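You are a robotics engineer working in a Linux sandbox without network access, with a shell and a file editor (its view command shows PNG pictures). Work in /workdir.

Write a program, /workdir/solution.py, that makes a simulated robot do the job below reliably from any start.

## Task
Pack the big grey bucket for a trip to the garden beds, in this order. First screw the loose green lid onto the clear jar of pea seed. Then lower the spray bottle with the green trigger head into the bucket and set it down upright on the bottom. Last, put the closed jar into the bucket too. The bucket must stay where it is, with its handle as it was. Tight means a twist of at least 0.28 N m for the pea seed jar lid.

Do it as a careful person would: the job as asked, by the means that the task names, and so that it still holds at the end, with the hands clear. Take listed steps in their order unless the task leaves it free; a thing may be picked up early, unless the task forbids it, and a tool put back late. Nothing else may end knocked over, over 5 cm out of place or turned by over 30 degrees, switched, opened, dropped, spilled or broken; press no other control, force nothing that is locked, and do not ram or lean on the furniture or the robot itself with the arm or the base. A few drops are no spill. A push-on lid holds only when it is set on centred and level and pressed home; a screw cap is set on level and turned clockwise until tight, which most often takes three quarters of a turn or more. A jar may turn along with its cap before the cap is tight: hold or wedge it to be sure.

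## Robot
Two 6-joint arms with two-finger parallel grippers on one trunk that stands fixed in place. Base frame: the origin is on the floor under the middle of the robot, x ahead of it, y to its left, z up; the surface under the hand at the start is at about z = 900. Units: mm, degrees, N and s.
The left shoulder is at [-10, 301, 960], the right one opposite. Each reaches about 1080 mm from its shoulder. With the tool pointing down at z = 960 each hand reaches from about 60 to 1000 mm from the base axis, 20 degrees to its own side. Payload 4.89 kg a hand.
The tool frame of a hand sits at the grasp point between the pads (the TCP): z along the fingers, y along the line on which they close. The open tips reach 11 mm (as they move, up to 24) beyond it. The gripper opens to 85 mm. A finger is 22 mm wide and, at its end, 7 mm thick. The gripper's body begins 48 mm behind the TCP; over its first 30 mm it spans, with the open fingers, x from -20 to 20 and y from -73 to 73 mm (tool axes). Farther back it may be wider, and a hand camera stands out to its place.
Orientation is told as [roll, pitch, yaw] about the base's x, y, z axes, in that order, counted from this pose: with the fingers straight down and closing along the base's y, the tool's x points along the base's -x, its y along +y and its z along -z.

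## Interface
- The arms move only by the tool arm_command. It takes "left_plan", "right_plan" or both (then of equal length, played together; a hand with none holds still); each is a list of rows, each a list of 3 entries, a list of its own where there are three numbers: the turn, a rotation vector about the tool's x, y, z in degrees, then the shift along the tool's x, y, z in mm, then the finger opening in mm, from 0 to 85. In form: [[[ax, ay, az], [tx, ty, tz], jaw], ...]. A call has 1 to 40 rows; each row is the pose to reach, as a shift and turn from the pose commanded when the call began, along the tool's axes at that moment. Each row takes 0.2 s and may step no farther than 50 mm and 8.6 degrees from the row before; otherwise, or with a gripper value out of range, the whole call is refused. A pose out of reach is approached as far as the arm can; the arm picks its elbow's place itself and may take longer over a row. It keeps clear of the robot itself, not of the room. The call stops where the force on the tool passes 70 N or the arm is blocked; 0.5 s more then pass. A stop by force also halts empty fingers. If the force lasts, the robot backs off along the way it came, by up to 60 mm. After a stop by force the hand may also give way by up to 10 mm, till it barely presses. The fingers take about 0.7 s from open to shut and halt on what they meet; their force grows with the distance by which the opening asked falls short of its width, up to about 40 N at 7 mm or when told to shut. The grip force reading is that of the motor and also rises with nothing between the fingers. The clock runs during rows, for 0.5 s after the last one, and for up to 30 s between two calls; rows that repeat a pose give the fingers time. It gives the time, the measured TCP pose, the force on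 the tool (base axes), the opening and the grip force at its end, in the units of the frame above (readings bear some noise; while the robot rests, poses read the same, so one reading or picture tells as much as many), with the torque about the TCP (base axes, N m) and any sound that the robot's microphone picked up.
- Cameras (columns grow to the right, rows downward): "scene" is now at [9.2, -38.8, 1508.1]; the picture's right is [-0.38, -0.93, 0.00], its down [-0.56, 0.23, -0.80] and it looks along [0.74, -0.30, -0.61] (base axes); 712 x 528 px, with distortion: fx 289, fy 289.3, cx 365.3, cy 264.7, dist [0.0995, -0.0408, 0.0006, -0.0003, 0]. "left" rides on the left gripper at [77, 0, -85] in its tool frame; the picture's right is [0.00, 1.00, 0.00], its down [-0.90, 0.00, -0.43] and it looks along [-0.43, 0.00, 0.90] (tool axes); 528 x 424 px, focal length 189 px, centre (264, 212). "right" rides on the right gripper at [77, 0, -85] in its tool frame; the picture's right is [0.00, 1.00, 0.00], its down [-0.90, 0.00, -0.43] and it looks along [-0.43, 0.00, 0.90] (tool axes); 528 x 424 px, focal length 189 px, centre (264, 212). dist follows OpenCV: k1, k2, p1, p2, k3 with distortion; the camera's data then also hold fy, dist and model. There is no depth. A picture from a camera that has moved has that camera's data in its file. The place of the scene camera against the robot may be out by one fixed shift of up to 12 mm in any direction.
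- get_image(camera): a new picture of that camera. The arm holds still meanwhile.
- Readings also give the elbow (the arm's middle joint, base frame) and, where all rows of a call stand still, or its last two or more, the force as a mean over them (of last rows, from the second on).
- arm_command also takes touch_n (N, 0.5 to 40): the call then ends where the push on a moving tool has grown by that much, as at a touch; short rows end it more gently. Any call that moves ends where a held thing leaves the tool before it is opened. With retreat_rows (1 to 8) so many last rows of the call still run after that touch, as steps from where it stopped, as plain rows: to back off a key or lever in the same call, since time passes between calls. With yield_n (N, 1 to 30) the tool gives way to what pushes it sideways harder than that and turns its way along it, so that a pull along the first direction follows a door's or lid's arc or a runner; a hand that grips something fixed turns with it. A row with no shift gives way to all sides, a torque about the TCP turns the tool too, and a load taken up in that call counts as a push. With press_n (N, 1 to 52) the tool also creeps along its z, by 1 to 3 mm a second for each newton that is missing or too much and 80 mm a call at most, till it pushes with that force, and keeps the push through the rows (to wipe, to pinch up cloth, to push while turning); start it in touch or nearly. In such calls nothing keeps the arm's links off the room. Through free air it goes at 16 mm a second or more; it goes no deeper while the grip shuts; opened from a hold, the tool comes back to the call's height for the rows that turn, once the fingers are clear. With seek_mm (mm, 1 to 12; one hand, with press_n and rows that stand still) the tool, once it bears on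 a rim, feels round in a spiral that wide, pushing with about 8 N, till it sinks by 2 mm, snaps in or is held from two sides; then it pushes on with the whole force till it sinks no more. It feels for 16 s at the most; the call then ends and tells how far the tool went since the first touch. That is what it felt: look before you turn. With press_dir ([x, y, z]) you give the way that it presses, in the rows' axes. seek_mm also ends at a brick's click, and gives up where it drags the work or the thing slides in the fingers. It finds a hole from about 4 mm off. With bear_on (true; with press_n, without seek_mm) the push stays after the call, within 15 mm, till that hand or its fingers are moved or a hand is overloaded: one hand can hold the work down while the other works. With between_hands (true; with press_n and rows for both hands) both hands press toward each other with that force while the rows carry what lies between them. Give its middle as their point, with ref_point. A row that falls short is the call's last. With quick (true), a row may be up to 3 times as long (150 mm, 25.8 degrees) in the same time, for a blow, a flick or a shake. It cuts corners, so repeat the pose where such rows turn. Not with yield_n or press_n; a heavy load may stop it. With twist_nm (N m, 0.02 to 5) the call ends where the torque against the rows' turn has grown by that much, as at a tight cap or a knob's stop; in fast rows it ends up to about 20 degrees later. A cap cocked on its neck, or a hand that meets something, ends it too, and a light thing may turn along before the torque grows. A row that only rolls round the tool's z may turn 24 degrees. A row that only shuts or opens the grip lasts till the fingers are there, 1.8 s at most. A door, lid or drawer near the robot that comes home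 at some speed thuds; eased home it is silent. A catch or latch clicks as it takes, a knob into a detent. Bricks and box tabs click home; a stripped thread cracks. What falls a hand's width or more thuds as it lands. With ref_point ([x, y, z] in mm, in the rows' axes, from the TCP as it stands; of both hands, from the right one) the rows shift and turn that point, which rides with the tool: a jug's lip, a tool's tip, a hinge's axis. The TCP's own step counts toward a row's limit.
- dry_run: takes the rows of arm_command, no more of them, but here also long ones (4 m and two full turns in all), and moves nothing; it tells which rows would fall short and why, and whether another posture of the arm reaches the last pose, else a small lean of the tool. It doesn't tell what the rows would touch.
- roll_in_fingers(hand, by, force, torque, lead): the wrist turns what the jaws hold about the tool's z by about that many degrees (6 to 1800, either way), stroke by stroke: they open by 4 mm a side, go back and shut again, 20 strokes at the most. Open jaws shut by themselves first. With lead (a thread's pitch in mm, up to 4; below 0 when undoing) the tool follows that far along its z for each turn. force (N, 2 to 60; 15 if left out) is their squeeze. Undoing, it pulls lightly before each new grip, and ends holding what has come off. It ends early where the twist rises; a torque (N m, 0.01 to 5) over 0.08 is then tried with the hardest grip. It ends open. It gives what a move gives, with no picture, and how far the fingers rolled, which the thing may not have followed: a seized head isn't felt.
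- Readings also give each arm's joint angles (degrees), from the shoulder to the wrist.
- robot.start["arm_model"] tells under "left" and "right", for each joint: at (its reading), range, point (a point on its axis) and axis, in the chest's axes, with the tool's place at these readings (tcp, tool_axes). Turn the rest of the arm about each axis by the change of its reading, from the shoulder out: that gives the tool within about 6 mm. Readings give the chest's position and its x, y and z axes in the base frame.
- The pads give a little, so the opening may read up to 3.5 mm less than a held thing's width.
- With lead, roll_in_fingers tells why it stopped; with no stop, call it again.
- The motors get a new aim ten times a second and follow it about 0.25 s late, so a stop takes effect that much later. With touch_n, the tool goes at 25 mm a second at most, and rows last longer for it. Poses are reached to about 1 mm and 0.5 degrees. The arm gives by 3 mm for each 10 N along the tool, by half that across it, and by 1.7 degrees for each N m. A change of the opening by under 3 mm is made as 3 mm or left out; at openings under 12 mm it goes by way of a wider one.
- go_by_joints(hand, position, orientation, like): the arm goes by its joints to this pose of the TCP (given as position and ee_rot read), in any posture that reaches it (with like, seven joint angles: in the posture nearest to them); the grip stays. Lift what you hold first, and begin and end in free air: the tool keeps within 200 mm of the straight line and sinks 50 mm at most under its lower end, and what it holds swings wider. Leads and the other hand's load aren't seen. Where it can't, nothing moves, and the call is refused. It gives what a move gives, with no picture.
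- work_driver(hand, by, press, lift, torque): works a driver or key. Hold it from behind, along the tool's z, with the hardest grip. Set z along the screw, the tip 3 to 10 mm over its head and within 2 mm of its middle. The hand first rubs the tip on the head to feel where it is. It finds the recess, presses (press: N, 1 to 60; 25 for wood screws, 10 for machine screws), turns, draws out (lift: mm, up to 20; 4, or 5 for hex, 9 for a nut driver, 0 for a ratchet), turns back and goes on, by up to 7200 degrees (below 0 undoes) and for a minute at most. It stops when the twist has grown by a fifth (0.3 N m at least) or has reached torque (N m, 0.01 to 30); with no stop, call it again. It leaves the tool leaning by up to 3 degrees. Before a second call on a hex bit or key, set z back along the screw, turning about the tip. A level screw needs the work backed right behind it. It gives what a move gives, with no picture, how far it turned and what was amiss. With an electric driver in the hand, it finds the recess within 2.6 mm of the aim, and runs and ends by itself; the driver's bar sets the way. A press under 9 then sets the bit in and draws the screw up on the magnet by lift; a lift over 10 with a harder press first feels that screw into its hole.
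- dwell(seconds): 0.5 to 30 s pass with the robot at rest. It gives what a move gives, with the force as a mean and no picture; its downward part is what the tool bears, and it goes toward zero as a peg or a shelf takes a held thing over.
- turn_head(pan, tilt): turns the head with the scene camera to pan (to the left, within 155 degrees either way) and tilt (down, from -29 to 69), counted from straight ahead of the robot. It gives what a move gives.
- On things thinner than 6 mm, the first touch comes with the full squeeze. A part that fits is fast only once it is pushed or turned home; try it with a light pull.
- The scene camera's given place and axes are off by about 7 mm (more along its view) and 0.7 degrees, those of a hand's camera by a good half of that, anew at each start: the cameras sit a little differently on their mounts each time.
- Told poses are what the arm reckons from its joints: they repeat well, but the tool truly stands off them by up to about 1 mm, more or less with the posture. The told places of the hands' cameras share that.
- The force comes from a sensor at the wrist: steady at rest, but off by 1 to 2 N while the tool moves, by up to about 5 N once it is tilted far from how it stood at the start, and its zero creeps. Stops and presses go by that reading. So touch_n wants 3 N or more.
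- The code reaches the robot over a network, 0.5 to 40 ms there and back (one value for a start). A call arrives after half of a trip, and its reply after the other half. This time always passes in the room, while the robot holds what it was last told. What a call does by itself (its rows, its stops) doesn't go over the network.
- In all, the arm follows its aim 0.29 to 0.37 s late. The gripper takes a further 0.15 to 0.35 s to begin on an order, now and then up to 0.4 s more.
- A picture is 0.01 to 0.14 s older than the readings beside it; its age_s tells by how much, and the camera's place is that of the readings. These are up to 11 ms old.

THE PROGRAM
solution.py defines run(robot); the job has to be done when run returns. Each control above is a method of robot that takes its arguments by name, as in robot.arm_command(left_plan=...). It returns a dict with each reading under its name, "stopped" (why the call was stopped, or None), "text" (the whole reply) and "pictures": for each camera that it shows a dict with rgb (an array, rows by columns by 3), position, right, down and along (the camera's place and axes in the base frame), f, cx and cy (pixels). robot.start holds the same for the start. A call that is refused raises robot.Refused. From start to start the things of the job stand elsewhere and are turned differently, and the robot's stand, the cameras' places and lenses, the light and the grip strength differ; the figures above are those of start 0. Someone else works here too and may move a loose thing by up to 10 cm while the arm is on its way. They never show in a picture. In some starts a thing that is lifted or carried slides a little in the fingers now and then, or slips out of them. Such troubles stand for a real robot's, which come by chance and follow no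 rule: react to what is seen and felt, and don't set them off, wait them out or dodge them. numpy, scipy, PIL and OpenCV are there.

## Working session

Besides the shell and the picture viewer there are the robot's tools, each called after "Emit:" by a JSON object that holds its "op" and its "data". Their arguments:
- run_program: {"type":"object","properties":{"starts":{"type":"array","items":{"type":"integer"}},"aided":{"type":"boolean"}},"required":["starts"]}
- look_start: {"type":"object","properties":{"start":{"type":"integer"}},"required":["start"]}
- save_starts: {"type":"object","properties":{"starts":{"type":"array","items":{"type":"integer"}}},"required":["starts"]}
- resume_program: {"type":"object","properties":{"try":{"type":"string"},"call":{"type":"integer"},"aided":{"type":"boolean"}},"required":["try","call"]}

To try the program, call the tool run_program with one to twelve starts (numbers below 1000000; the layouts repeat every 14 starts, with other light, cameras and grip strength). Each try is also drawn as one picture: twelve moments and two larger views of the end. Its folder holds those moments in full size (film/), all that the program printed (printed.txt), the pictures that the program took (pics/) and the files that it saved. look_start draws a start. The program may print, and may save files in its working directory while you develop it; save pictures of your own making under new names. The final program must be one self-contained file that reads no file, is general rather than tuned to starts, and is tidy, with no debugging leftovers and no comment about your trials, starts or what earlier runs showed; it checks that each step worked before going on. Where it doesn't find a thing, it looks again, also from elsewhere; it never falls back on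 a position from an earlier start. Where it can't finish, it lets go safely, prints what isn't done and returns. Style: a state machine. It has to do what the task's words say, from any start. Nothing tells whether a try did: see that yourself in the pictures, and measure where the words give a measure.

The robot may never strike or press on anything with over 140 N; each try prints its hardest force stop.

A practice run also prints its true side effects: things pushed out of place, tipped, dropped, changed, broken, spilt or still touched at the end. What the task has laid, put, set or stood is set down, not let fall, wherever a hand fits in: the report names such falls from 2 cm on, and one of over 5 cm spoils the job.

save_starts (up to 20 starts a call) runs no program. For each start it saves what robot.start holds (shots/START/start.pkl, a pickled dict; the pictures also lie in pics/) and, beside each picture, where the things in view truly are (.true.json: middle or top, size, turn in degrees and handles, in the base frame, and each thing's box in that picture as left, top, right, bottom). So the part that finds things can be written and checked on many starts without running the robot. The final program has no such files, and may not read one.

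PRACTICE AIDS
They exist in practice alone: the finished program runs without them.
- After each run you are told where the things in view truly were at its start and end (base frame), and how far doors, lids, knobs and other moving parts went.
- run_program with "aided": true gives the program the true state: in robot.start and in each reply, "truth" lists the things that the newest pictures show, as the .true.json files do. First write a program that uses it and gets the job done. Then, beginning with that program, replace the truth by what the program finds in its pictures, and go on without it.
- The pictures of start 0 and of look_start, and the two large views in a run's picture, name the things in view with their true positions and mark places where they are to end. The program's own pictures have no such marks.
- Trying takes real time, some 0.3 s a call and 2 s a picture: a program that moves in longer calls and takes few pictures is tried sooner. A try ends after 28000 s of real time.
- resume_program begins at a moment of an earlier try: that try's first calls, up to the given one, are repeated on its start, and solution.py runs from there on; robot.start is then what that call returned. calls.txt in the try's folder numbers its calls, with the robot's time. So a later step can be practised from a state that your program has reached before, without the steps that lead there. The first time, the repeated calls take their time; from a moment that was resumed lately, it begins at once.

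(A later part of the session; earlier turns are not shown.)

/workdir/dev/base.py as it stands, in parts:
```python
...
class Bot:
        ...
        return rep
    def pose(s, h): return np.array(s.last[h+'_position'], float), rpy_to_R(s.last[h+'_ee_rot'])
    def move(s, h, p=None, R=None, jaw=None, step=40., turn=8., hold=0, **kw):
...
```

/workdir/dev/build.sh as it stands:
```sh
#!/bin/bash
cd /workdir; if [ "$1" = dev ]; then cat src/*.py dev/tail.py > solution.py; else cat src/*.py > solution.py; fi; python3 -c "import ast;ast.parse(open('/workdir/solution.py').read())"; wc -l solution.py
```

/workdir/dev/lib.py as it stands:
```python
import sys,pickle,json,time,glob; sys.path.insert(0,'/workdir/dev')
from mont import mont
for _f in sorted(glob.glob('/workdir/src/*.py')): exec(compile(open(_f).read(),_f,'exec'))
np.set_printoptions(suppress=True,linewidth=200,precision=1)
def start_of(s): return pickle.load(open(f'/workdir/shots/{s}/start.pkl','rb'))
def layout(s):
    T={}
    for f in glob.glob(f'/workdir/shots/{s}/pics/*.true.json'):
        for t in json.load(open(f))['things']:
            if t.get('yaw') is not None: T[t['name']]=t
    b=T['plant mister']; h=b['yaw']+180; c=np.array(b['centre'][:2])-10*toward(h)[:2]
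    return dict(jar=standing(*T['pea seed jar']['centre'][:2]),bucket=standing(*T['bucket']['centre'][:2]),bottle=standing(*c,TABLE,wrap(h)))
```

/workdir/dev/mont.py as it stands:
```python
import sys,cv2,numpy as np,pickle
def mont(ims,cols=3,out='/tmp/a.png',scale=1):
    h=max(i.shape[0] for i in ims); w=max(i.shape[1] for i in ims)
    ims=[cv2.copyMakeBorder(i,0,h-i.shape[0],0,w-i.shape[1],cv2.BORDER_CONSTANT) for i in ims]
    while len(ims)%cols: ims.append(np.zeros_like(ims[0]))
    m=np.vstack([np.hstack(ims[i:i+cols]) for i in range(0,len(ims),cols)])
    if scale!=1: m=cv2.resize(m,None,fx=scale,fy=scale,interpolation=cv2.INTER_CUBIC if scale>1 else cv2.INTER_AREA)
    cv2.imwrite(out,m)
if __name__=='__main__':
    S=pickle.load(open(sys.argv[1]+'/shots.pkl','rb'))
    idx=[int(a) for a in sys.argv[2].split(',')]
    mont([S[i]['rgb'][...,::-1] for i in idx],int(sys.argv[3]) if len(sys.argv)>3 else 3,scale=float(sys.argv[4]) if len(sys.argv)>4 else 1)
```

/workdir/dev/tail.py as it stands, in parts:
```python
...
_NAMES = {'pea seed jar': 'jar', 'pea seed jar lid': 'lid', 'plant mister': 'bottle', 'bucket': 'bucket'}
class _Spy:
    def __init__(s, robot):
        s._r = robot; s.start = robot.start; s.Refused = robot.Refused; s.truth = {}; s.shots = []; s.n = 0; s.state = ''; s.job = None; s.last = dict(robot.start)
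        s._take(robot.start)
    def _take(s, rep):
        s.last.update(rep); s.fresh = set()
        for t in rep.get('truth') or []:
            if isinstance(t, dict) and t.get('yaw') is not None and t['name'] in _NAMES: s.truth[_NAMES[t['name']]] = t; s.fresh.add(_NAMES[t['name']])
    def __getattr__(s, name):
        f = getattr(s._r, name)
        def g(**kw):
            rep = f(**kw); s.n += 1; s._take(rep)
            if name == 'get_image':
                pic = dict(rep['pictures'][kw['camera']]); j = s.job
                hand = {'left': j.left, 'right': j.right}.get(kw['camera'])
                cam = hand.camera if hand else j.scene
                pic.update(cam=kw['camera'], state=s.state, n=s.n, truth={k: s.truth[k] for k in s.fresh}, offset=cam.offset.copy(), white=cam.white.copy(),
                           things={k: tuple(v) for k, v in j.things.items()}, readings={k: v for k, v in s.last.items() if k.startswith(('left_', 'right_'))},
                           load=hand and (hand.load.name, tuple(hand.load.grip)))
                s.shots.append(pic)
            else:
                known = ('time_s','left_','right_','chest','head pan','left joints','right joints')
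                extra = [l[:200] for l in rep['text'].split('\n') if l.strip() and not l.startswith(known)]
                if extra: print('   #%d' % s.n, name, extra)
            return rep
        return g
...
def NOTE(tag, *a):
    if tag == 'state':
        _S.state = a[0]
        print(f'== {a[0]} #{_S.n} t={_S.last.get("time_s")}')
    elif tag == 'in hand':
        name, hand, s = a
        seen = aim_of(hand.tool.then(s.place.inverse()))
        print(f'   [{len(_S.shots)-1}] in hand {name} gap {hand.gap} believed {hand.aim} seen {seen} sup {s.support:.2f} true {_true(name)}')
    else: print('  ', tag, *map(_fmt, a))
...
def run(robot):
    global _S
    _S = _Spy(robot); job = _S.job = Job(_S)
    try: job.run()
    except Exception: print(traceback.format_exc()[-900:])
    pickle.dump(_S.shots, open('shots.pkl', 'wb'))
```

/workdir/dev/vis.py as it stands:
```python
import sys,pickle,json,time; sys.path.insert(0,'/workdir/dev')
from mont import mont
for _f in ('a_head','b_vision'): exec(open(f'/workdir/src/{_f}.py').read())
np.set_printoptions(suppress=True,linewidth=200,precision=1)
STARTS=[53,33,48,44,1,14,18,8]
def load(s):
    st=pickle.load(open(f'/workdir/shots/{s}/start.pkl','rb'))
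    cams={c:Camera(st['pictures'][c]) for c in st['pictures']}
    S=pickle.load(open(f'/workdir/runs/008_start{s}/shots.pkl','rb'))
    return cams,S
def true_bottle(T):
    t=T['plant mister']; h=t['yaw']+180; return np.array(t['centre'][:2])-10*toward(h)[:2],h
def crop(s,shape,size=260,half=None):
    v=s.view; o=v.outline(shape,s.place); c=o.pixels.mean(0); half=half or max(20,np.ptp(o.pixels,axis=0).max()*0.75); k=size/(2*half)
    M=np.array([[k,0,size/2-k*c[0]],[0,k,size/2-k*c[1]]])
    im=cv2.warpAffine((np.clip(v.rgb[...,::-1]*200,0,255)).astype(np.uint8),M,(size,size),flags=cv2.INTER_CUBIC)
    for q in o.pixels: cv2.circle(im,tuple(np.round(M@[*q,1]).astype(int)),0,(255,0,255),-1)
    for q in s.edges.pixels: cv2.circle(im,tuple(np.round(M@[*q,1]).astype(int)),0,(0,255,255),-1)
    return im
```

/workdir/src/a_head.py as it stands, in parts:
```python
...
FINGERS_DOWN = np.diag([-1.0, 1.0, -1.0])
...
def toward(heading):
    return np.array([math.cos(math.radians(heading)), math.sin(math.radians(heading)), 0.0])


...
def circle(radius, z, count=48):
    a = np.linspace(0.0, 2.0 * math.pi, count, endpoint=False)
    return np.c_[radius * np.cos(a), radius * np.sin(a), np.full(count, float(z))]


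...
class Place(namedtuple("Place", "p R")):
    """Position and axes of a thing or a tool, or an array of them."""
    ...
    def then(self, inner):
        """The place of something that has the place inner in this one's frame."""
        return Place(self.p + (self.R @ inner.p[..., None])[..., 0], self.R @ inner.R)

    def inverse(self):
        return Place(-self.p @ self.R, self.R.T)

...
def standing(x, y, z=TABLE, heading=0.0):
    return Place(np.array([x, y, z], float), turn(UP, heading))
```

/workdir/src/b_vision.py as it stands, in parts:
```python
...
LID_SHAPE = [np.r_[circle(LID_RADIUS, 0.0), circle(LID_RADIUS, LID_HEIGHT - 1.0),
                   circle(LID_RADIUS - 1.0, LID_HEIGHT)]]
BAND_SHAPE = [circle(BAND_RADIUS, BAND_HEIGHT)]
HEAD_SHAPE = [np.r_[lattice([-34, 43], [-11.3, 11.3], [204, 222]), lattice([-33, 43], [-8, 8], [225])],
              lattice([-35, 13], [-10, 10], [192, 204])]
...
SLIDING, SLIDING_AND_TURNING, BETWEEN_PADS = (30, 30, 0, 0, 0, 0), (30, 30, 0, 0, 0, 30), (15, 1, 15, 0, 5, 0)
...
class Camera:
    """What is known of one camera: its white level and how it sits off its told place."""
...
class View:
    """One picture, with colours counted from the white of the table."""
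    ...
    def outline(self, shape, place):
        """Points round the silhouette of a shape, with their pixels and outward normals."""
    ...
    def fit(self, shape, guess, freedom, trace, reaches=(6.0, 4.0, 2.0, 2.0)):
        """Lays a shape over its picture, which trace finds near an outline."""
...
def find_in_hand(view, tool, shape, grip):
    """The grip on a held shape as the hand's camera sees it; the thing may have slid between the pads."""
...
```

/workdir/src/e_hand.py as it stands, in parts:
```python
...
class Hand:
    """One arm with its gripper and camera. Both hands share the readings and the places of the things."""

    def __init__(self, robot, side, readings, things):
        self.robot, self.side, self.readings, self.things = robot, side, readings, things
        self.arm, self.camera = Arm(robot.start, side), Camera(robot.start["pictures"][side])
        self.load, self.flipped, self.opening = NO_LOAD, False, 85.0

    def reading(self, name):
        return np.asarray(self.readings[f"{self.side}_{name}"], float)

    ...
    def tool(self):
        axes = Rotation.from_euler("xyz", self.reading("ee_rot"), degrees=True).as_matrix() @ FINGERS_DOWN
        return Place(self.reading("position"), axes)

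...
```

View /tmp/a.png

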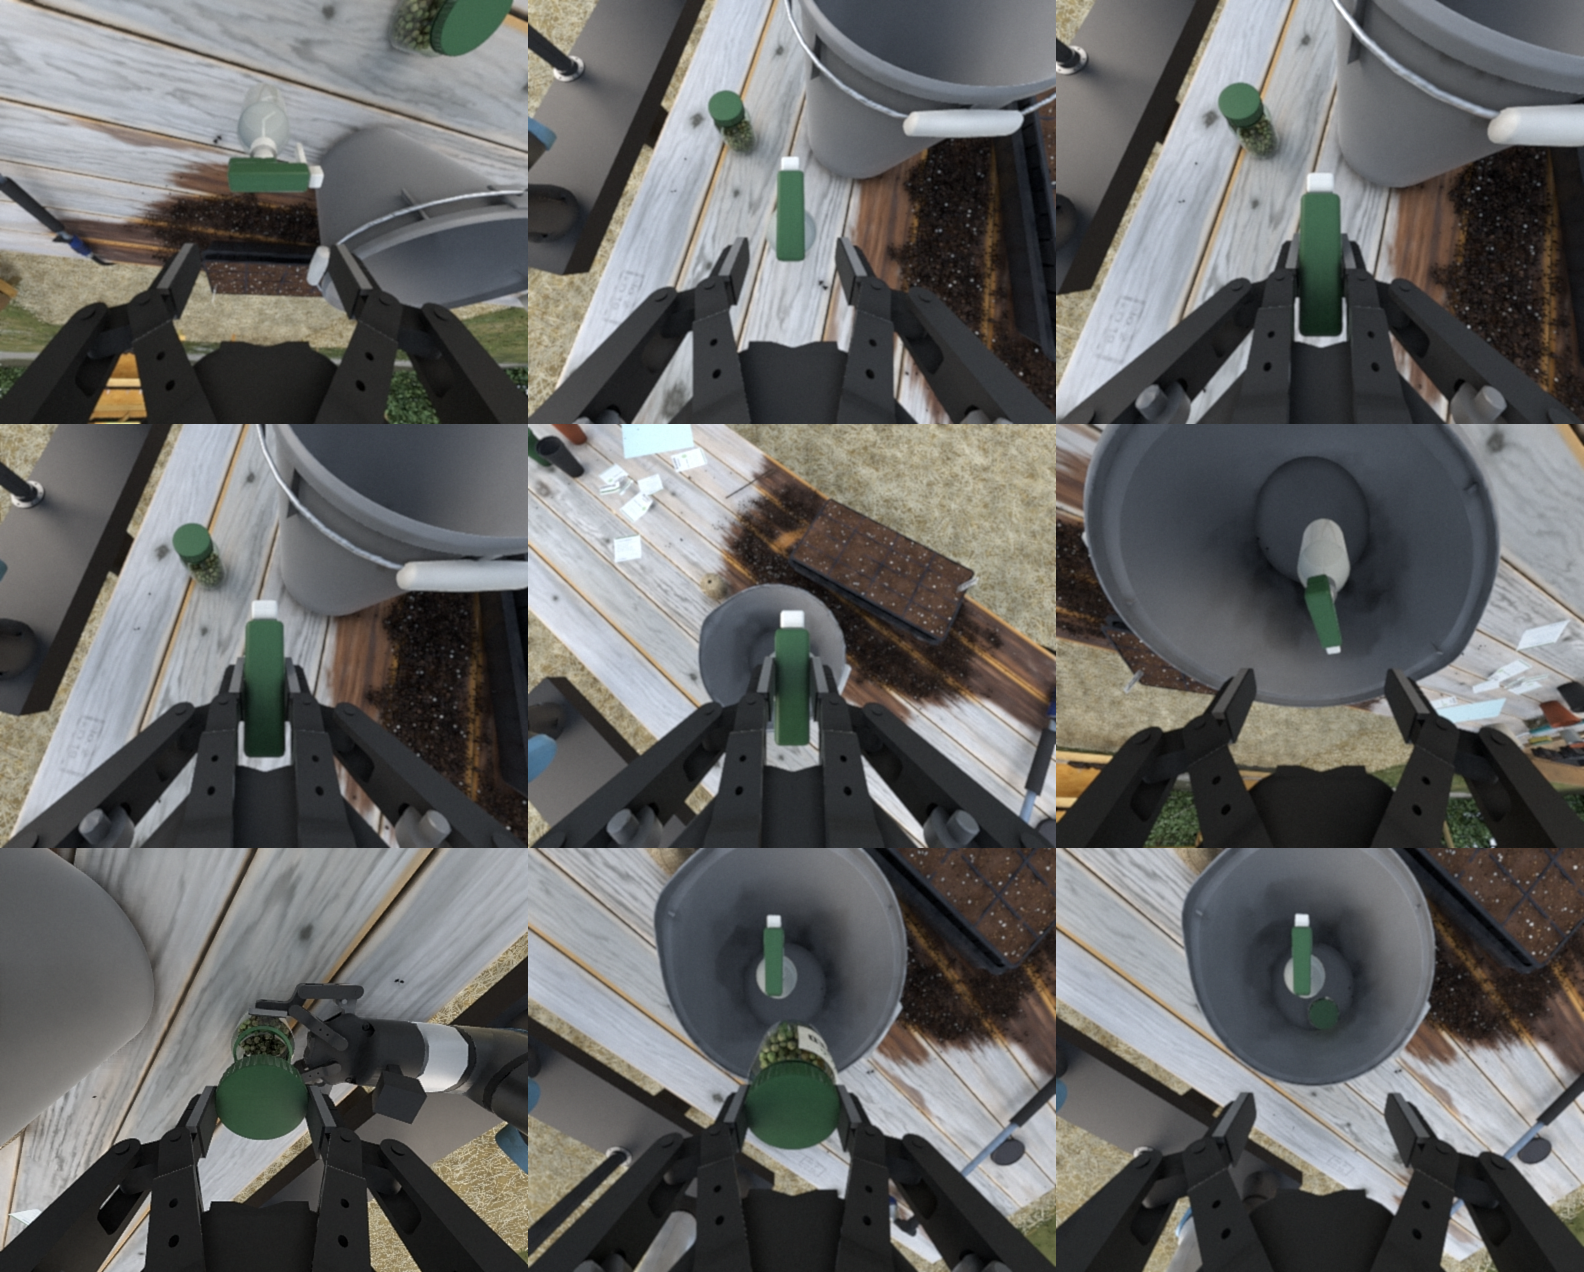

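```bash
cd /workdir && python3 - <<'E'
s=open('dev/tail.py').read()
s=s.replace("class _Spy:","""_say = print
def print(*a):
    with open('log.txt', 'a') as f: _say(*a, file=f)
class _Spy:""")
s=s.replace("except Exception: print(traceback.format_exc()[-900:])","except Exception: print(traceback.format_exc()[-900:]); _say(_S.state, traceback.format_exc()[-150:])")
s=s.replace("if extra: print(","extra = [l[:100] for l in extra]\n                if extra: print(")
s=s.replace("gap {hand.gap} believed","gap {hand.gap} F {hand.reading(\"finger_force\")} {hand.reading(\"wrist_force\")} believed")
open('dev/tail.py','w').write(s)
E
dev/build.sh dev
```

```text
1187 solution.py
```

Emit:
{"op": "run_program", "data": {"starts": [0,1,2,5,7,8], "aided": true}}

```text
start 0: the program ran to its end; ended at 114 s after 55 calls; force stops 0; side effects: pea jar is still touched; pea jar/cap is still touched; picture: runs/011_start0/film.png
truly, at the start (base frame, mm): pea seed jar middle [421.0, -9.0, 951.0], turned -154.0 degrees; plant mister middle [838.0, -470.0, 1012.0], turned -44.0 degrees; bucket middle [801.0, -117.0, 1032.0], turned -8.0 degrees
truly, at the end (base frame, mm): pea seed jar middle [422.0, -10.0, 952.0], turned -155.0 degrees; plant mister middle [838.0, -470.0, 1012.0], turned -44.0 degrees; bucket middle [801.0, -117.0, 1032.0], turned -8.0 degrees; pea seed jar lid middle [422.0, -7.0, 1010.0], turned 39.0 degrees; bucket handle middle [782.0, -249.0, 1138.0], turned to 93.0 degrees (shut 93.0, open -93.0)
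truly, parts that move: bucket handle turns from 93 (shut) to -93 (open) degrees: 93 at the start, 93 to 93 on the way, 93 at the end; plant mister trigger turns from 0 (shut) to 20 (open) degrees: -0 at the start, -0 to -0 on the way, -0 at the end
seat_lid on.py", line 1024, in seat_lid
    raise Trouble("the lid did not go over the jar's neck")
<run_path>.Trouble: the lid did not go over the jar's neck

start 1: the program ran to its end; ended at 114 s after 55 calls; force stops 0; side effects: pea jar is still touched; pea jar/cap is still touched; picture: runs/011_start1/film.png
truly, at the start (base frame, mm): pea seed jar middle [413.0, -43.0, 951.0], turned -114.0 degrees; plant mister middle [567.0, -329.0, 1012.0], turned 77.0 degrees; bucket middle [834.0, 75.0, 1032.0], turned -1.0 degrees; plant mister trigger middle [560.0, -360.0, 1078.0], turned to -0.0 degrees (shut 0.0, open 20.0)
truly, at the end (base frame, mm): pea seed jar middle [413.0, -42.0, 951.0], turned -114.0 degrees; plant mister middle [567.0, -329.0, 1012.0], turned 77.0 degrees; bucket middle [834.0, 75.0, 1032.0], turned -1.0 degrees; pea seed jar lid middle [411.0, -41.0, 1011.0], turned 45.0 degrees; plant mister trigger middle [560.0, -360.0, 1078.0], turned to -0.0 degrees (shut 0.0, open 20.0); bucket handle middle [833.0, -58.0, 1138.0], turned to 93.0 degrees (shut 93.0, open -93.0)
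truly, parts that move: plant mister trigger turns from 0 (shut) to 20 (open) degrees: -0 at the start, -0 to -0 on the way, -0 at the end; bucket handle turns from 93 (shut) to -93 (open) degrees: 93 at the start, 93 to 93 on the way, 93 at the end
seat_lid on.py", line 1024, in seat_lid
    raise Trouble("the lid did not go over the jar's neck")
<run_path>.Trouble: the lid did not go over the jar's neck

start 2: the program ran to its end; ended at 242 s after 106 calls; force stops 0; side effects: pea jar/cap is still touched; picture: runs/011_start2/film.png
truly, at the start (base frame, mm): pea seed jar middle [637.0, 13.0, 951.0], turned -99.0 degrees; plant mister middle [617.0, -273.0, 1012.0], turned 100.0 degrees; bucket middle [850.0, -191.0, 1032.0], turned -90.0 degrees; plant mister trigger middle [622.0, -304.0, 1078.0], turned to -0.0 degrees (shut 0.0, open 20.0)
truly, at the end (base frame, mm): pea seed jar middle [636.0, 14.0, 981.0], turned -100.0 degrees; plant mister middle [889.0, -164.0, 1016.0], turned 165.0 degrees; bucket middle [850.0, -191.0, 1032.0], turned -90.0 degrees; pea seed jar lid middle [637.0, 14.0, 1029.0], turned 145.0 degrees; bucket handle middle [717.0, -191.0, 1138.0], turned to 93.0 degrees (shut 93.0, open -93.0); ball of twine middle [900.0, 109.0, 935.0], turned -90.0 degrees
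truly, parts that move: plant mister trigger turns from 0 (shut) to 20 (open) degrees: -0 at the start, -0 to -0 on the way, -0 at the end; bucket handle turns from 93 (shut) to -93 (open) degrees: 93 at the start, 93 to 93 on the way, 93 at the end
stow_jar on.py", line 793, in travel
    raise Trouble(f"the {self.side} arm has no clear way to go")
<run_path>.Trouble: the right arm has no clear way to go

start 5: the program ran to its end; ended at 129 s after 62 calls; force stops 0; side effects: pea jar is still touched; pea jar/cap is still touched; picture: runs/011_start5/film.png
truly, at the start (base frame, mm): pea seed jar middle [557.0, 127.0, 951.0], turned -76.0 degrees; plant mister middle [517.0, -338.0, 1012.0], turned -111.0 degrees; bucket middle [774.0, 2.0, 1032.0], turned 0.0 degrees; plant mister trigger middle [528.0, -308.0, 1078.0], turned to -0.0 degrees (shut 0.0, open 20.0)
truly, at the end (base frame, mm): pea seed jar middle [557.0, 127.0, 952.0], turned -76.0 degrees; plant mister middle [517.0, -338.0, 1012.0], turned -111.0 degrees; bucket middle [774.0, 2.0, 1032.0], turned 0.0 degrees; pea seed jar lid middle [556.0, 128.0, 1010.0], turned 8.0 degrees; bucket handle middle [773.0, -131.0, 1138.0], turned to 93.0 degrees (shut 93.0, open -93.0); ball of twine middle [850.0, 346.0, 935.0], turned -90.0 degrees
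truly, parts that move: plant mister trigger turns from 0 (shut) to 20 (open) degrees: -0 at the start, -0 to -0 on the way, -0 at the end; bucket handle turns from 93 (shut) to -93 (open) degrees: 93 at the start, 93 to 93 on the way, 93 at the end
seat_lid on.py", line 1024, in seat_lid
    raise Trouble("the lid did not go over the jar's neck")
<run_path>.Trouble: the lid did not go over the jar's neck

start 7: the program ran to its end; ended at 180 s after 80 calls; force stops 0; side effects: none; picture: runs/011_start7/film.png
truly, at the start (base frame, mm): pea seed jar middle [540.0, -66.0, 951.0], turned 50.0 degrees; plant mister middle [737.0, -463.0, 1012.0], turned -23.0 degrees; bucket middle [782.0, -72.0, 1032.0], turned -94.0 degrees; bucket handle middle [650.0, -63.0, 1138.0], turned to 93.0 degrees (shut 93.0, open -93.0)
truly, at the end (base frame, mm): pea seed jar middle [540.0, -66.0, 951.0], turned 48.0 degrees; plant mister middle [737.0, -463.0, 1012.0], turned -23.0 degrees; bucket middle [782.0, -72.0, 1032.0], turned -94.0 degrees; plant mister trigger middle [708.0, -451.0, 1078.0], turned to -0.0 degrees (shut 0.0, open 20.0); watering wand middle [913.0, -739.0, 958.0], turned -90.0 degrees; bucket handle middle [650.0, -63.0, 1138.0], turned to 93.0 degrees (shut 93.0, open -93.0)
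truly, parts that move: bucket handle turns from 93 (shut) to -93 (open) degrees: 93 at the start, 93 to 93 on the way, 93 at the end; plant mister trigger turns from 0 (shut) to 20 (open) degrees: -0 at the start, -0 to -0 on the way, -0 at the end
take_bottle on.py", line 793, in travel
    raise Trouble(f"the {self.side} arm has no clear way to go")
<run_path>.Trouble: the right arm has no clear way to go

start 8: the program ran to its end; ended at 90 s after 42 calls; force stops 0; side effects: pea jar/cap is still touched; picture: runs/011_start8/film.png
truly, at the start (base frame, mm): pea seed jar middle [388.0, -61.0, 951.0], turned 116.0 degrees; plant mister middle [659.0, -403.0, 1012.0], turned -132.0 degrees; bucket middle [841.0, -50.0, 1032.0], turned -90.0 degrees; bucket handle middle [708.0, -50.0, 1138.0], turned to 93.0 degrees (shut 93.0, open -93.0)
truly, at the end (base frame, mm): pea seed jar middle [388.0, -61.0, 951.0], turned 116.0 degrees; plant mister middle [659.0, -403.0, 1012.0], turned -132.0 degrees; bucket middle [841.0, -50.0, 1032.0], turned -90.0 degrees; pea seed jar lid middle [600.0, 180.0, 1007.0], turned -90.0 degrees; bucket handle middle [708.0, -50.0, 1138.0], turned to 93.0 degrees (shut 93.0, open -93.0); plant mister trigger middle [680.0, -379.0, 1078.0], turned to -0.0 degrees (shut 0.0, open 20.0); ball of twine middle [891.0, 250.0, 935.0], turned -90.0 degrees
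truly, parts that move: bucket handle turns from 93 (shut) to -93 (open) degrees: 93 at the start, 93 to 93 on the way, 93 at the end; plant mister trigger turns from 0 (shut) to 20 (open) degrees: -0 at the start, -0 to -0 on the way, -0 at the end
hold_jar on.py", line 793, in travel
    raise Trouble(f"the {self.side} arm has no clear way to go")
<run_path>.Trouble: the right arm has no clear way to go
```

```bash
cd /workdir; for s in 0 1 5; do echo S$s; grep -v "^ *File\|~~\|^Trace\|^    [a-z]" runs/011_start$s/log.txt | cut -c1-220 | sed -n '6,40p' | grep -v "bucket\|bottle"; done; echo S2; grep -v "^ *File\|~~\|^Trace\|^    [a-z]" runs/011_start2/log.txt | cut -c1-220 | sed -n '20,60p'
```

```text
S0
== calibrate_cameras #4 t=6.7
   [1] jar [419.4 -13.3   0. ] sup 1.00 err [-1.6 -4.3  0. ]
   [2] jar [425.7 -10.2   0. ] sup 1.00 err [ 4.7 -1.2  0. ]
   [3] jar [417.4  -6.2   0. ] sup 1.00 err [-3.6  2.8  0. ]
   [6] jar [421.   -8.3   0. ] sup 1.00 err [-0.   0.7  0. ]
   [7] jar [419.7  -9.1   0. ] sup 1.00 err [-1.3 -0.1  0. ]
   [8] jar [421.5  -9.6   0. ] sup 1.00 err [ 0.5 -0.6  0. ]
== take_lid #30 t=66.4
   [9] lid [599.9 179.7   0. ] sup 0.96 err [-0.1 -0.3  0. ]
   [10] lid [599.3 179.9   0. ] sup 0.79 err [-0.7 -0.1  0. ]
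   [11] in hand lid gap 57.5 F 40.2 [-0.1  0.6  3. ] believed [599.1 179.7 900.9  -0.2   0.   -0.4] seen [598.7 180.2 900.5  -0.2   0.3  -0.4] sup 0.79 true [600. 180. 900. -90.   0.]
   [12] in hand lid gap 57.5 F 40.0 [ 0.1  0.5 -0.2] believed [598.6 180.3 930.   -0.1   0.3  -0.4] seen [598.7 179.9 929.9  -0.1   0.5  -0.4] sup 0.82 true [600. 180. 929. -90.   0.]
== hold_jar #43 t=88.8
   [13] jar [422.   -9.1   0. ] sup 0.71 err [ 1.  -0.1  0. ]
== seat_lid #49 t=103.4
   [14] in hand lid gap 57.5 F 39.2 [-0.1  0.8 -0.4] believed [ 422.6  -10.1 1050.    -0.     0.2  128.9] seen [ 421.7  -10.9 1050.4    0.9    1.   128.9] sup 0.82 true [ 422.   -9. 1049.   39.    1.]
   [14] jar [421.3  -9.8   0. ] sup 0.64 err [-0.7  0.2  0. ]
   [15] in hand lid gap 57.5 F 40.1 [-0.1  0.4  0.2] believed [ 421.8   -9.7 1014.6    0.3   -0.2  128.9] seen [ 421.5  -10.2 1014.7    0.5   -0.   128.9] sup 0.79 true [ 422.   -8. 1014.   39.    1.]
   #55 arm_command ['stopped in row 6 (left hand): the force on the tool changed by as much as was asked; the commanded p']
   seat stopped in row 6 (left hand): the force on the tool changed  [ 421.6   -9.8 1003.7   -0.     0.1  128.9] [0.1 0.8 1.7]
<run_path>.Trouble: the lid did not go over the jar's neck

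S1
== calibrate_cameras #4 t=6.1
   [1] jar [411.6 -41.8   0. ] sup 1.00 err [-1.4  1.2  0. ]
   [2] jar [411.9 -44.3   0. ] sup 1.00 err [-1.1 -1.3  0. ]
   [3] jar [413.8 -42.1   0. ] sup 1.00 err [0.8 0.9 0. ]
   [7] jar [415.1 -39.6   0. ] sup 1.00 err [2.1 3.4 0. ]
   [8] jar [409.7 -39.    0. ] sup 1.00 err [-3.3  4.   0. ]
   [9] jar [413.3 -45.1   0. ] sup 1.00 err [ 0.3 -2.1  0. ]
== take_lid #32 t=68.7
   [10] lid [598.4 181.3   0. ] sup 0.96 err [-1.6  1.3  0. ]
   [11] lid [598.6 181.    0. ] sup 0.83 err [-1.4  1.   0. ]
   [12] in hand lid gap 57.7 F 34.4 [0.3 0.  0.1] believed [598.4 181.  900.2  -0.2  -0.1  -0.1] seen [598.5 181.2 901.   -0.2   0.3  -0.1] sup 0.84 true [600. 179. 900. -90.   0.]
   [13] in hand lid gap 57.7 F 34.3 [ 0.1 -0.2 -0.4] believed [599.1 181.1 930.7  -0.1   0.3  -0.1] seen [598.7 180.9 930.5  -0.1   1.   -0.1] sup 0.89 true [600. 179. 930. -90.   0.]
== hold_jar #43 t=89.0
   [14] jar [412.3 -42.8   0. ] sup 1.00 err [-0.7  0.2  0. ]
== seat_lid #49 t=103.6
   [15] in hand lid gap 57.0 F 32.0 [ 0.7  0.  -0.4] believed [ 412.5  -42.7 1049.4    0.2   -0.1  125.3] seen [ 410.8  -41.6 1051.4    0.6    0.2  125.3] sup 0.84 true [ 411.  -43. 1049.   45.    1.]
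   [15] jar [412.  -40.3   0. ] sup 0.65 err [-1.   1.7  0. ]
   [16] in hand lid gap 57.0 F 32.3 [ 0.  -0.2  0.1] believed [ 412.3  -40.1 1013.9   -0.2   -0.2  125.5] seen [ 412.8  -41.1 1014.6   -0.9   -0.6  125.5] sup 0.68 true [ 412.  -41. 1012.   45.    0.]
   #55 arm_command ['stopped in row 4 (left hand): the force on the tool changed by as much as was asked; the commanded p']
   seat stopped in row 4 (left hand): the force on the tool changed  [ 411.7  -41.  1005.9    0.     0.   125.2] [0.2 0.  0.7]
<run_path>.Trouble: the lid did not go over the jar's neck

S5
== calibrate_cameras #4 t=6.6
   [1] jar [558.1 127.6   0. ] sup 0.96 err [1.1 0.6 0. ]
   [2] jar [555.6 128.3   0. ] sup 0.99 err [-1.4  1.3  0. ]
   [3] jar [557.2 125.4   0. ] sup 1.00 err [ 0.2 -1.6  0. ]
   [6] jar [555.6 130.5   0. ] sup 1.00 err [-1.4  3.5  0. ]
   [7] jar [551.3 124.3   0. ] sup 1.00 err [-5.7 -2.7  0. ]
   [8] jar [561.5 125.4   0. ] sup 1.00 err [ 4.5 -1.6  0. ]
== take_lid #34 t=76.3
   [9] lid [599.2 228.4   0. ] sup 0.98 err [-0.8 -1.6  0. ]
   [10] lid [598.8 228.3   0. ] sup 0.95 err [-1.2 -1.7  0. ]
   [11] in hand lid gap 57.4 F 36.9 [ 0.2 -0.1  0.1] believed [599.5 227.8 899.6  -0.1  -0.    0.1] seen [599.4 226.6 898.9   0.2  -1.    0.1] sup 0.87 true [601. 228. 900. -89.   0.]
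   [12] in hand lid gap 57.4 F 36.9 [ 0.7  0.5 -0.5] believed [599.2 226.6 929.2   0.2  -1.    0.1] seen [599.1 226.7 929.4   0.1  -0.5   0.1] sup 0.88 true [600. 228. 930. -89.   0.]
== hold_jar #48 t=100.9
   [13] jar [556.  126.5   0. ] sup 0.68 err [-1.  -0.5  0. ]
== seat_lid #54 t=115.7
   [14] in hand lid gap 57.4 F 36.7 [ 0.4  0.3 -0.2] believed [ 556.1  126.4 1049.6    0.1   -0.1   98. ] seen [ 554.8  125.  1050.     0.6    0.2   98. ] sup 0.81 true [ 555.  127. 1050.    9.    1.]
   [14] jar [556.4 125.8   0. ] sup 0.61 err [-0.6 -1.2  0. ]
   [15] in hand lid gap 57.4 F 36.8 [0.3 0.  0.1] believed [ 556.   126.4 1015.     0.1    0.1   98.4] seen [ 556.3  126.  1015.3   -0.6   -0.3   98.4] sup 0.76 true [ 556.  129. 1015.    9.    1.]
   #62 arm_command ['stopped in row 6 (left hand): the force on the tool changed by as much as was asked; the commanded p']
   seat stopped in row 6 (left hand): the force on the tool changed  [ 556.2  125.2 1002.1    0.     0.1   97.9] [ 0.4 -0.3  0.2]
<run_path>.Trouble: the lid did not go over the jar's neck

S2
== hold_jar #40 t=84.0
   [13] jar [635.6  13.6   0. ] sup 0.91 err [-1.4  0.6  0. ]
== seat_lid #46 t=98.0
   [14] in hand lid gap 57.6 F 43.7 [ 0.1  0.2 -0.1] believed [ 635.4   13.6 1049.5    0.    -0.1  140.5] seen [ 634.1   14.  1049.5    0.7    0.7  140.5] sup 0.79 true [ 634.   14. 1049.   50.    1.]
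   [14] jar [636.2  15.    0. ] sup 0.65 err [-0.8  1.   0. ]
   [15] in hand lid gap 57.6 F 43.5 [-0.2  0.5  0.2] believed [ 635.9   15.4 1015.    -0.2    0.   140.9] seen [ 636.1   15.5 1015.2   -0.2    0.1  140.9] sup 0.74 true [ 636.   15. 1014.   51.    1.]
   #53 arm_command ['stopped in row 10 (left hand): the force on the tool changed by as much as was asked; the commanded ']
   seat stopped in row 10 (left hand): the force on the tool changed [636.4  14.9 994.9   0.    0.  140.8] [ 0.2 -0.4  0.7]
== screw_lid #53 t=110.9
   twist 0.00 0.00 994.92 0.00 -0.13
   twist 89.90 -0.04 994.02 -0.90 -0.16
   twist 179.90 -0.05 992.82 -2.10 -0.17
   #56 arm_command ['stopped in row 18 (left hand): the torque grew by the amount asked; the commanded pose is now the me']
   twist 262.80 0.35 992.22 -2.70 0.21
   #57 arm_command ['stopped in row 2 (left hand): the torque grew by the amount asked; the commanded pose is now the mea']
   twist 264.80 0.50 992.22 -2.70 0.41
== leave_jar #57 t=124.8
== take_bottle #64 t=145.5
   [16] bucket [ 852.2 -190.4    0. ] sup 0.76 err [2.2 0.6 0. ]
   [17] bottle [ 614.9 -263.6  -80.5] sup 0.93 err [-0.4 -0.5 -0.5]
   [18] bottle [ 614.8 -263.7  -80.5] sup 0.95 err [-0.4 -0.6 -0.5]
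   plan 14.15 [ 800.6 -232.  1191.     0.    -0.   -14.9] [   0.    0.  212.    0.  -39. -180.]
   [19] bottle [ 614.8 -263.2  -80.6] sup 0.91 err [-0.5 -0.  -0.6]
   [20] in hand bottle gap 24.1 F 44.0 [-1.  -1.2  1.4] believed [ 614.6 -264.5  900.3   -0.3    0.1  -80.5] seen [ 617.2 -281.9  901.3   -4.8   -0.6  -80.5] sup 0.56 true [ 615.3 -263.2  900.   -80.     0. ]
   [21] in hand bottle gap 24.1 F 43.3 [-0.7 -0.5 -2.7] believed [ 614.3 -264.7  930.    -0.3    0.1  -80.5] seen [ 617.4 -283.3  930.9   -5.    -0.7  -80.5] sup 0.61 true [ 615.3 -263.2  930.   -80.     0. ]
== stow_bottle #79 t=172.2
   [22] in hand bottle gap 24.1 F 44.2 [-1.6 -1.  -3.2] believed [ 800.4 -231.2 1191.     0.3   -0.   -14.6] seen [ 764.7 -221.6 1194.6    3.    10.3  -14.6] sup 0.55 true [ 800.3 -231.6 1190.   -14.     0. ]
   [22] bucket NOT FOUND true [ 850. -191.  900.  -90.    0.]
   bucket None
   #87 arm_command ['stopped in row 17 (right hand): the force on the tool changed by as much as was asked; the commanded']
   touch [ 880.1 -162.2  904.3   -0.2   -0.   -14.6] [-1.3 -1.  -2.4]
   [23] bottle [ 879.5 -161.6  -14.5] sup 0.78 err [ 0.2 -0.2  0.5]
== take_jar #94 t=222.5
   plan right 13.15 [ 792.1 -203.5 1199.4    3.9  -13.5 -187.5]
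   [24] jar [635.5  13.4   0. ] sup 0.90 err [-0.5 -0.6  0. ]
   [25] jar [635.2  12.6   0. ] sup 0.91 err [-0.8 -1.4  0. ]
   [26] in hand jar gap 57.2 F 43.0 [0.4 0.2 0.3] believed [635.3  12.3 900.9  -0.1   0.1  -0.1] seen [637.7  14.  900.5   1.4  -1.8  -0.1] sup 0.78 true [ 636.   14.  900. -100.    0.]
   [27] in hand jar gap 57.2 F 43.1 [ 0.  -0.2 -1.4] believed [635.   12.1 930.2  -0.    0.2  -0.1] seen [637.1  13.8 929.8   1.3  -1.6  -0.1] sup 0.75 true [ 636.   14.  929. -100.    1.]
== stow_jar #106 t=242.1
<run_path>.Trouble: the right arm has no clear way to go
```

```bash
cd /workdir && cat > solution.py <<'E'
def run(robot):
    def show(tag,r): print(tag, r['time_s'], r['left_position'], r['left_ee_rot'], r['left_wrist_force'], r['left_wrist_torque'], r['stopped'], [l for l in r['text'].split('\n') if not l.startswith(('time','left_','right_','chest','head','left j','right j'))])
    show('start', robot.start)
    r = robot.arm_command(left_plan=[[[0,0,0],[0,0,0],0]]*3, press_n=8, seek_mm=5); show('seek', r)
    r = robot.get_image(camera='left'); print([(t['name'],t['centre'],t.get('tilt'),t.get('foot_top_z')) for t in r['truth'] if 'jar' in t['name']])
    for i in range(4):
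        r = robot.arm_command(left_plan=[[[0,0,5*k],[0,0,0],0] for k in range(1,17)], press_n=6, twist_nm=0.38); show('turn', r)
        if r['stopped']: break
E
cat > /tmp/t.py <<'E'
exec(open('/workdir/dev/lib.py').read())
np.set_printoptions(precision=2)
def viewof(p):
    c=Camera.__new__(Camera); c.offset=p['offset']; c.white=p['white']; return View(p,c)
def toolof(p):
    r=p['readings']; h=p['cam']
    return Place(np.array(r[h+'_position']),Rotation.from_euler('xyz',r[h+'_ee_rot'],degrees=True).as_matrix()@FINGERS_DOWN)
exec(open('/workdir/dev/vis.py').read().split('def crop')[1].join(['def crop','']))
ims=[]
for run in ['011_start0','011_start1','011_start5','011_start2','011_start7','010_start3']:
    S=pickle.load(open(f'/workdir/runs/{run}/shots.pkl','rb'))
    for p in [q for q in S if q['state']=='seat_lid']:
        v=viewof(p); tool=toolof(p); grip=Place(*p['load'][1])
        s=find_in_hand(v,tool,LID_SHAPE,grip); lid=tool.then(s.place.inverse())
        b=v.fit(BAND_SHAPE,Place(*p['things']['jar']),SLIDING,v.green_lines,(4.,3.,2.,2.))
        T=p['truth']
        print(run,'lid in tool',s.place.inverse().p,'rel',(lid.p-b.place.p)[:2],round(b.support,2),'true',np.subtract(T['lid']['centre'],T['jar']['centre'])[:2])
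        ims.append(crop(b,BAND_SHAPE,half=70))
mont(ims,4)
E
python3 /tmp/t.py
```

```text
011_start0 lid in tool [ 0.37  1.33 23.6 ] rel [ 0.41 -1.07] 0.64 true [0. 1.]
011_start0 lid in tool [ 0.55  1.79 23.48] rel [ 0.7  -0.07] 0.46 true [0. 2.]
011_start1 lid in tool [-1.58  0.63 20.89] rel [-1.21 -1.26] 0.65 true [-2. -1.]
011_start1 lid in tool [-0.43  0.83 20.17] rel [ 0.72 -0.66] 0.54 true [-1.  1.]
011_start5 lid in tool [ 1.18  0.94 23.64] rel [-1.67 -0.82] 0.61 true [-2.  0.]
011_start5 lid in tool [ 1.67  0.88 23.34] rel [-0.04 -0.1 ] 0.4 true [-1.  2.]
011_start2 lid in tool [-0.57  0.31 23.44] rel [-2.11 -1.  ] 0.65 true [-3.  0.]
011_start2 lid in tool [-0.48  0.11 23.17] rel [0.01 0.34] 0.55 true [-1.  1.]
011_start7 lid in tool [-2.23 -0.25 23.55] rel [-3.05  0.31] 0.66 true [-4.  1.]
011_start7 lid in tool [-1.74 -0.1  23.47] rel [ 0.51 -0.22] 0.54 true [0. 0.]
010_start3 lid in tool [ 2.07 -1.03 22.5 ] rel [ 0.46 -0.78] 0.64 true [0. 0.]
010_start3 lid in tool [ 1.72 -1.04 22.95] rel [-0.88  0.49] 0.51 true [-1.  1.]
```

Emit:
{"op": "resume_program", "data": {"try": "011_start0", "call": 55, "aided": true}}

```text
start 0: the program ran to its end; ended at 133 s after 6 calls; force stops 0; side effects: pea jar is still touched; pea jar/cap is still touched; picture: runs/012_start0/film.png
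truly, at the start (base frame, mm): pea seed jar middle [421.0, -9.0, 951.0], turned -154.0 degrees; plant mister middle [838.0, -470.0, 1012.0], turned -44.0 degrees; bucket middle [801.0, -117.0, 1032.0], turned -8.0 degrees
truly, at the end (base frame, mm): pea seed jar middle [422.0, -10.0, 952.0], turned -155.0 degrees; plant mister middle [838.0, -470.0, 1012.0], turned -44.0 degrees; bucket middle [801.0, -117.0, 1032.0], turned -8.0 degrees; pea seed jar lid middle [422.0, -10.0, 999.0], turned 139.0 degrees; bucket handle middle [782.0, -249.0, 1138.0], turned to 93.0 degrees (shut 93.0, open -93.0)
truly, parts that move: bucket handle turns from 93 (shut) to -93 (open) degrees: 93 at the start, 93 to 93 on the way, 93 at the end; plant mister trigger turns from 0 (shut) to 20 (open) degrees: -0 at the start, -0 to -0 on the way, -0 at the end
start 114.2 [422.4, -7.7, 1027.1] [0.1, 0.9, 128.9] [0.1, 0.8, 1.7] [-0.08, -0.01, 0.01] stopped in row 6 (left hand): the force on the tool changed by as much as was asked; the commanded pose now lies on the row's line, as far along as the tool got ["stopped in row 6 (left hand): the force on the tool changed by as much as was asked; the commanded pose now lies on the row's line, as far along as the tool got"]
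seek 119.5 [423.2, -9.6, 1018.9] [0.1, 0.4, 128.8] [-0.7, 0.7, 0.6] [-0.05, -0.1, 0.01] stopped in row 3 (left hand): it sank and bears again, or is held from two sides; the commanded pose is now the measured one ['the left tool went since the first touch: [1.0, -1.8, -7.9]', 'stopped in row 3 (left hand): it sank and bears again, or is held from two sides; the commanded pose is now the measured one']
[('pea seed jar', [422.0, -9.0, 952.0], 0, [900.0, 1003.0]), ('pea seed jar lid', [423.0, -9.0, 1002.0], 0, [994.0, 1010.0])]
turn 123.3 [422.9, -9.7, 1017.9] [-0.2, 0.5, 49.1] [-4.0, 1.7, 4.8] [-0.01, 0.09, 0.05] None []
turn 127.2 [422.5, -9.3, 1017.1] [-0.1, 0.0, -31.0] [-3.7, 3.9, 5.0] [0.11, 0.0, 0.04] None []
turn 130.9 [423.4, -9.3, 1016.1] [-0.2, -0.2, -111.2] [-2.3, 3.9, 3.2] [0.08, 0.1, 0.05] None []
turn 132.7 [423.2, -8.9, 1015.9] [-0.1, -0.3, -131.8] [-1.6, 0.9, 0.1] [0.07, -0.08, -0.27] stopped in row 5 (left hand): the torque grew by the amount asked; the commanded pose is now the measured one ['stopped in row 5 (left hand): the torque grew by the amount asked; the commanded pose is now the measured one']
```

View /tmp/a.png

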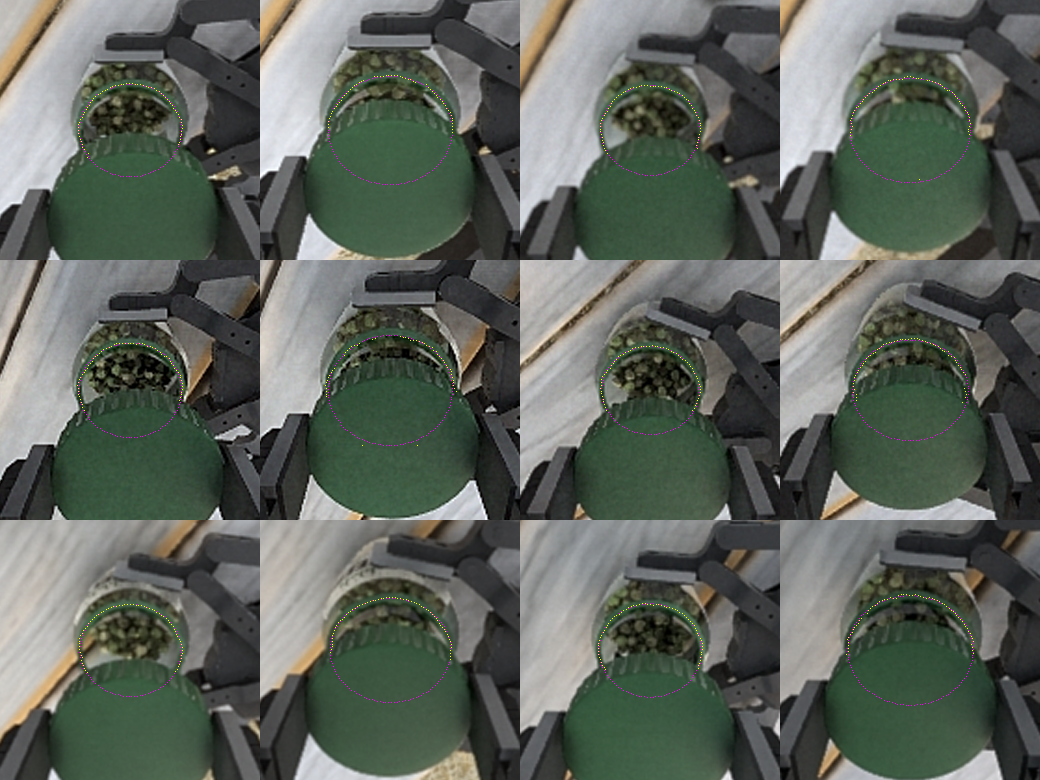

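```bash
cd /workdir && cat >> dev/lib.py <<'E'
def viewof(p):
    c=Camera.__new__(Camera); c.offset=p['offset']; c.white=p['white']; return View(p,c)
def toolof(p):
    r=p['readings']; h=p['cam']
    return Place(np.array(r[h+'_position']),Rotation.from_euler('xyz',r[h+'_ee_rot'],degrees=True).as_matrix()@FINGERS_DOWN)
def shots(run): return pickle.load(open(f'/workdir/runs/{run}/shots.pkl','rb'))
def true_bottle(t):
    h=t['yaw']+180; c=np.array(t['centre'])-10*toward(h); return standing(c[0],c[1],t['foot_top_z'][0],h)
def crop(v,shape,place,edges=None,size=260,half=None,gain=200):
    o=v.outline(shape,place); c=(o.pixels.min(0)+o.pixels.max(0))/2; half=half or max(20,np.ptp(o.pixels,axis=0).max()*0.75); k=size/(2*half)
    M=np.array([[k,0,size/2-k*c[0]],[0,k,size/2-k*c[1]]])
    im=cv2.warpAffine((np.clip(v.rgb[...,::-1]*gain,0,255)).astype(np.uint8),M,(size,size),flags=cv2.INTER_CUBIC)
    for q in o.pixels: cv2.circle(im,tuple(np.round(M@[*q,1]).astype(int)),0,(255,0,255),-1)
    if edges is not None:
        for q in edges.pixels: cv2.circle(im,tuple(np.round(M@[*q,1]).astype(int)),0,(0,255,255),-1)
    return im
E
cat > /tmp/t.py <<'E'
exec(open('/workdir/dev/lib.py').read())
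ims=[]
for run,idx in (('010_start3',(5,18,20)),('011_start2',(17,18,21))):
    S=shots(run)
    for i in idx:
        p=S[i]; v=viewof(p); ims.append(crop(v,HEAD_SHAPE,true_bottle(p['truth']['bottle']),size=520,gain=260))
mont(ims,3)
E
python3 /tmp/t.py
```

```text
(no output)
```

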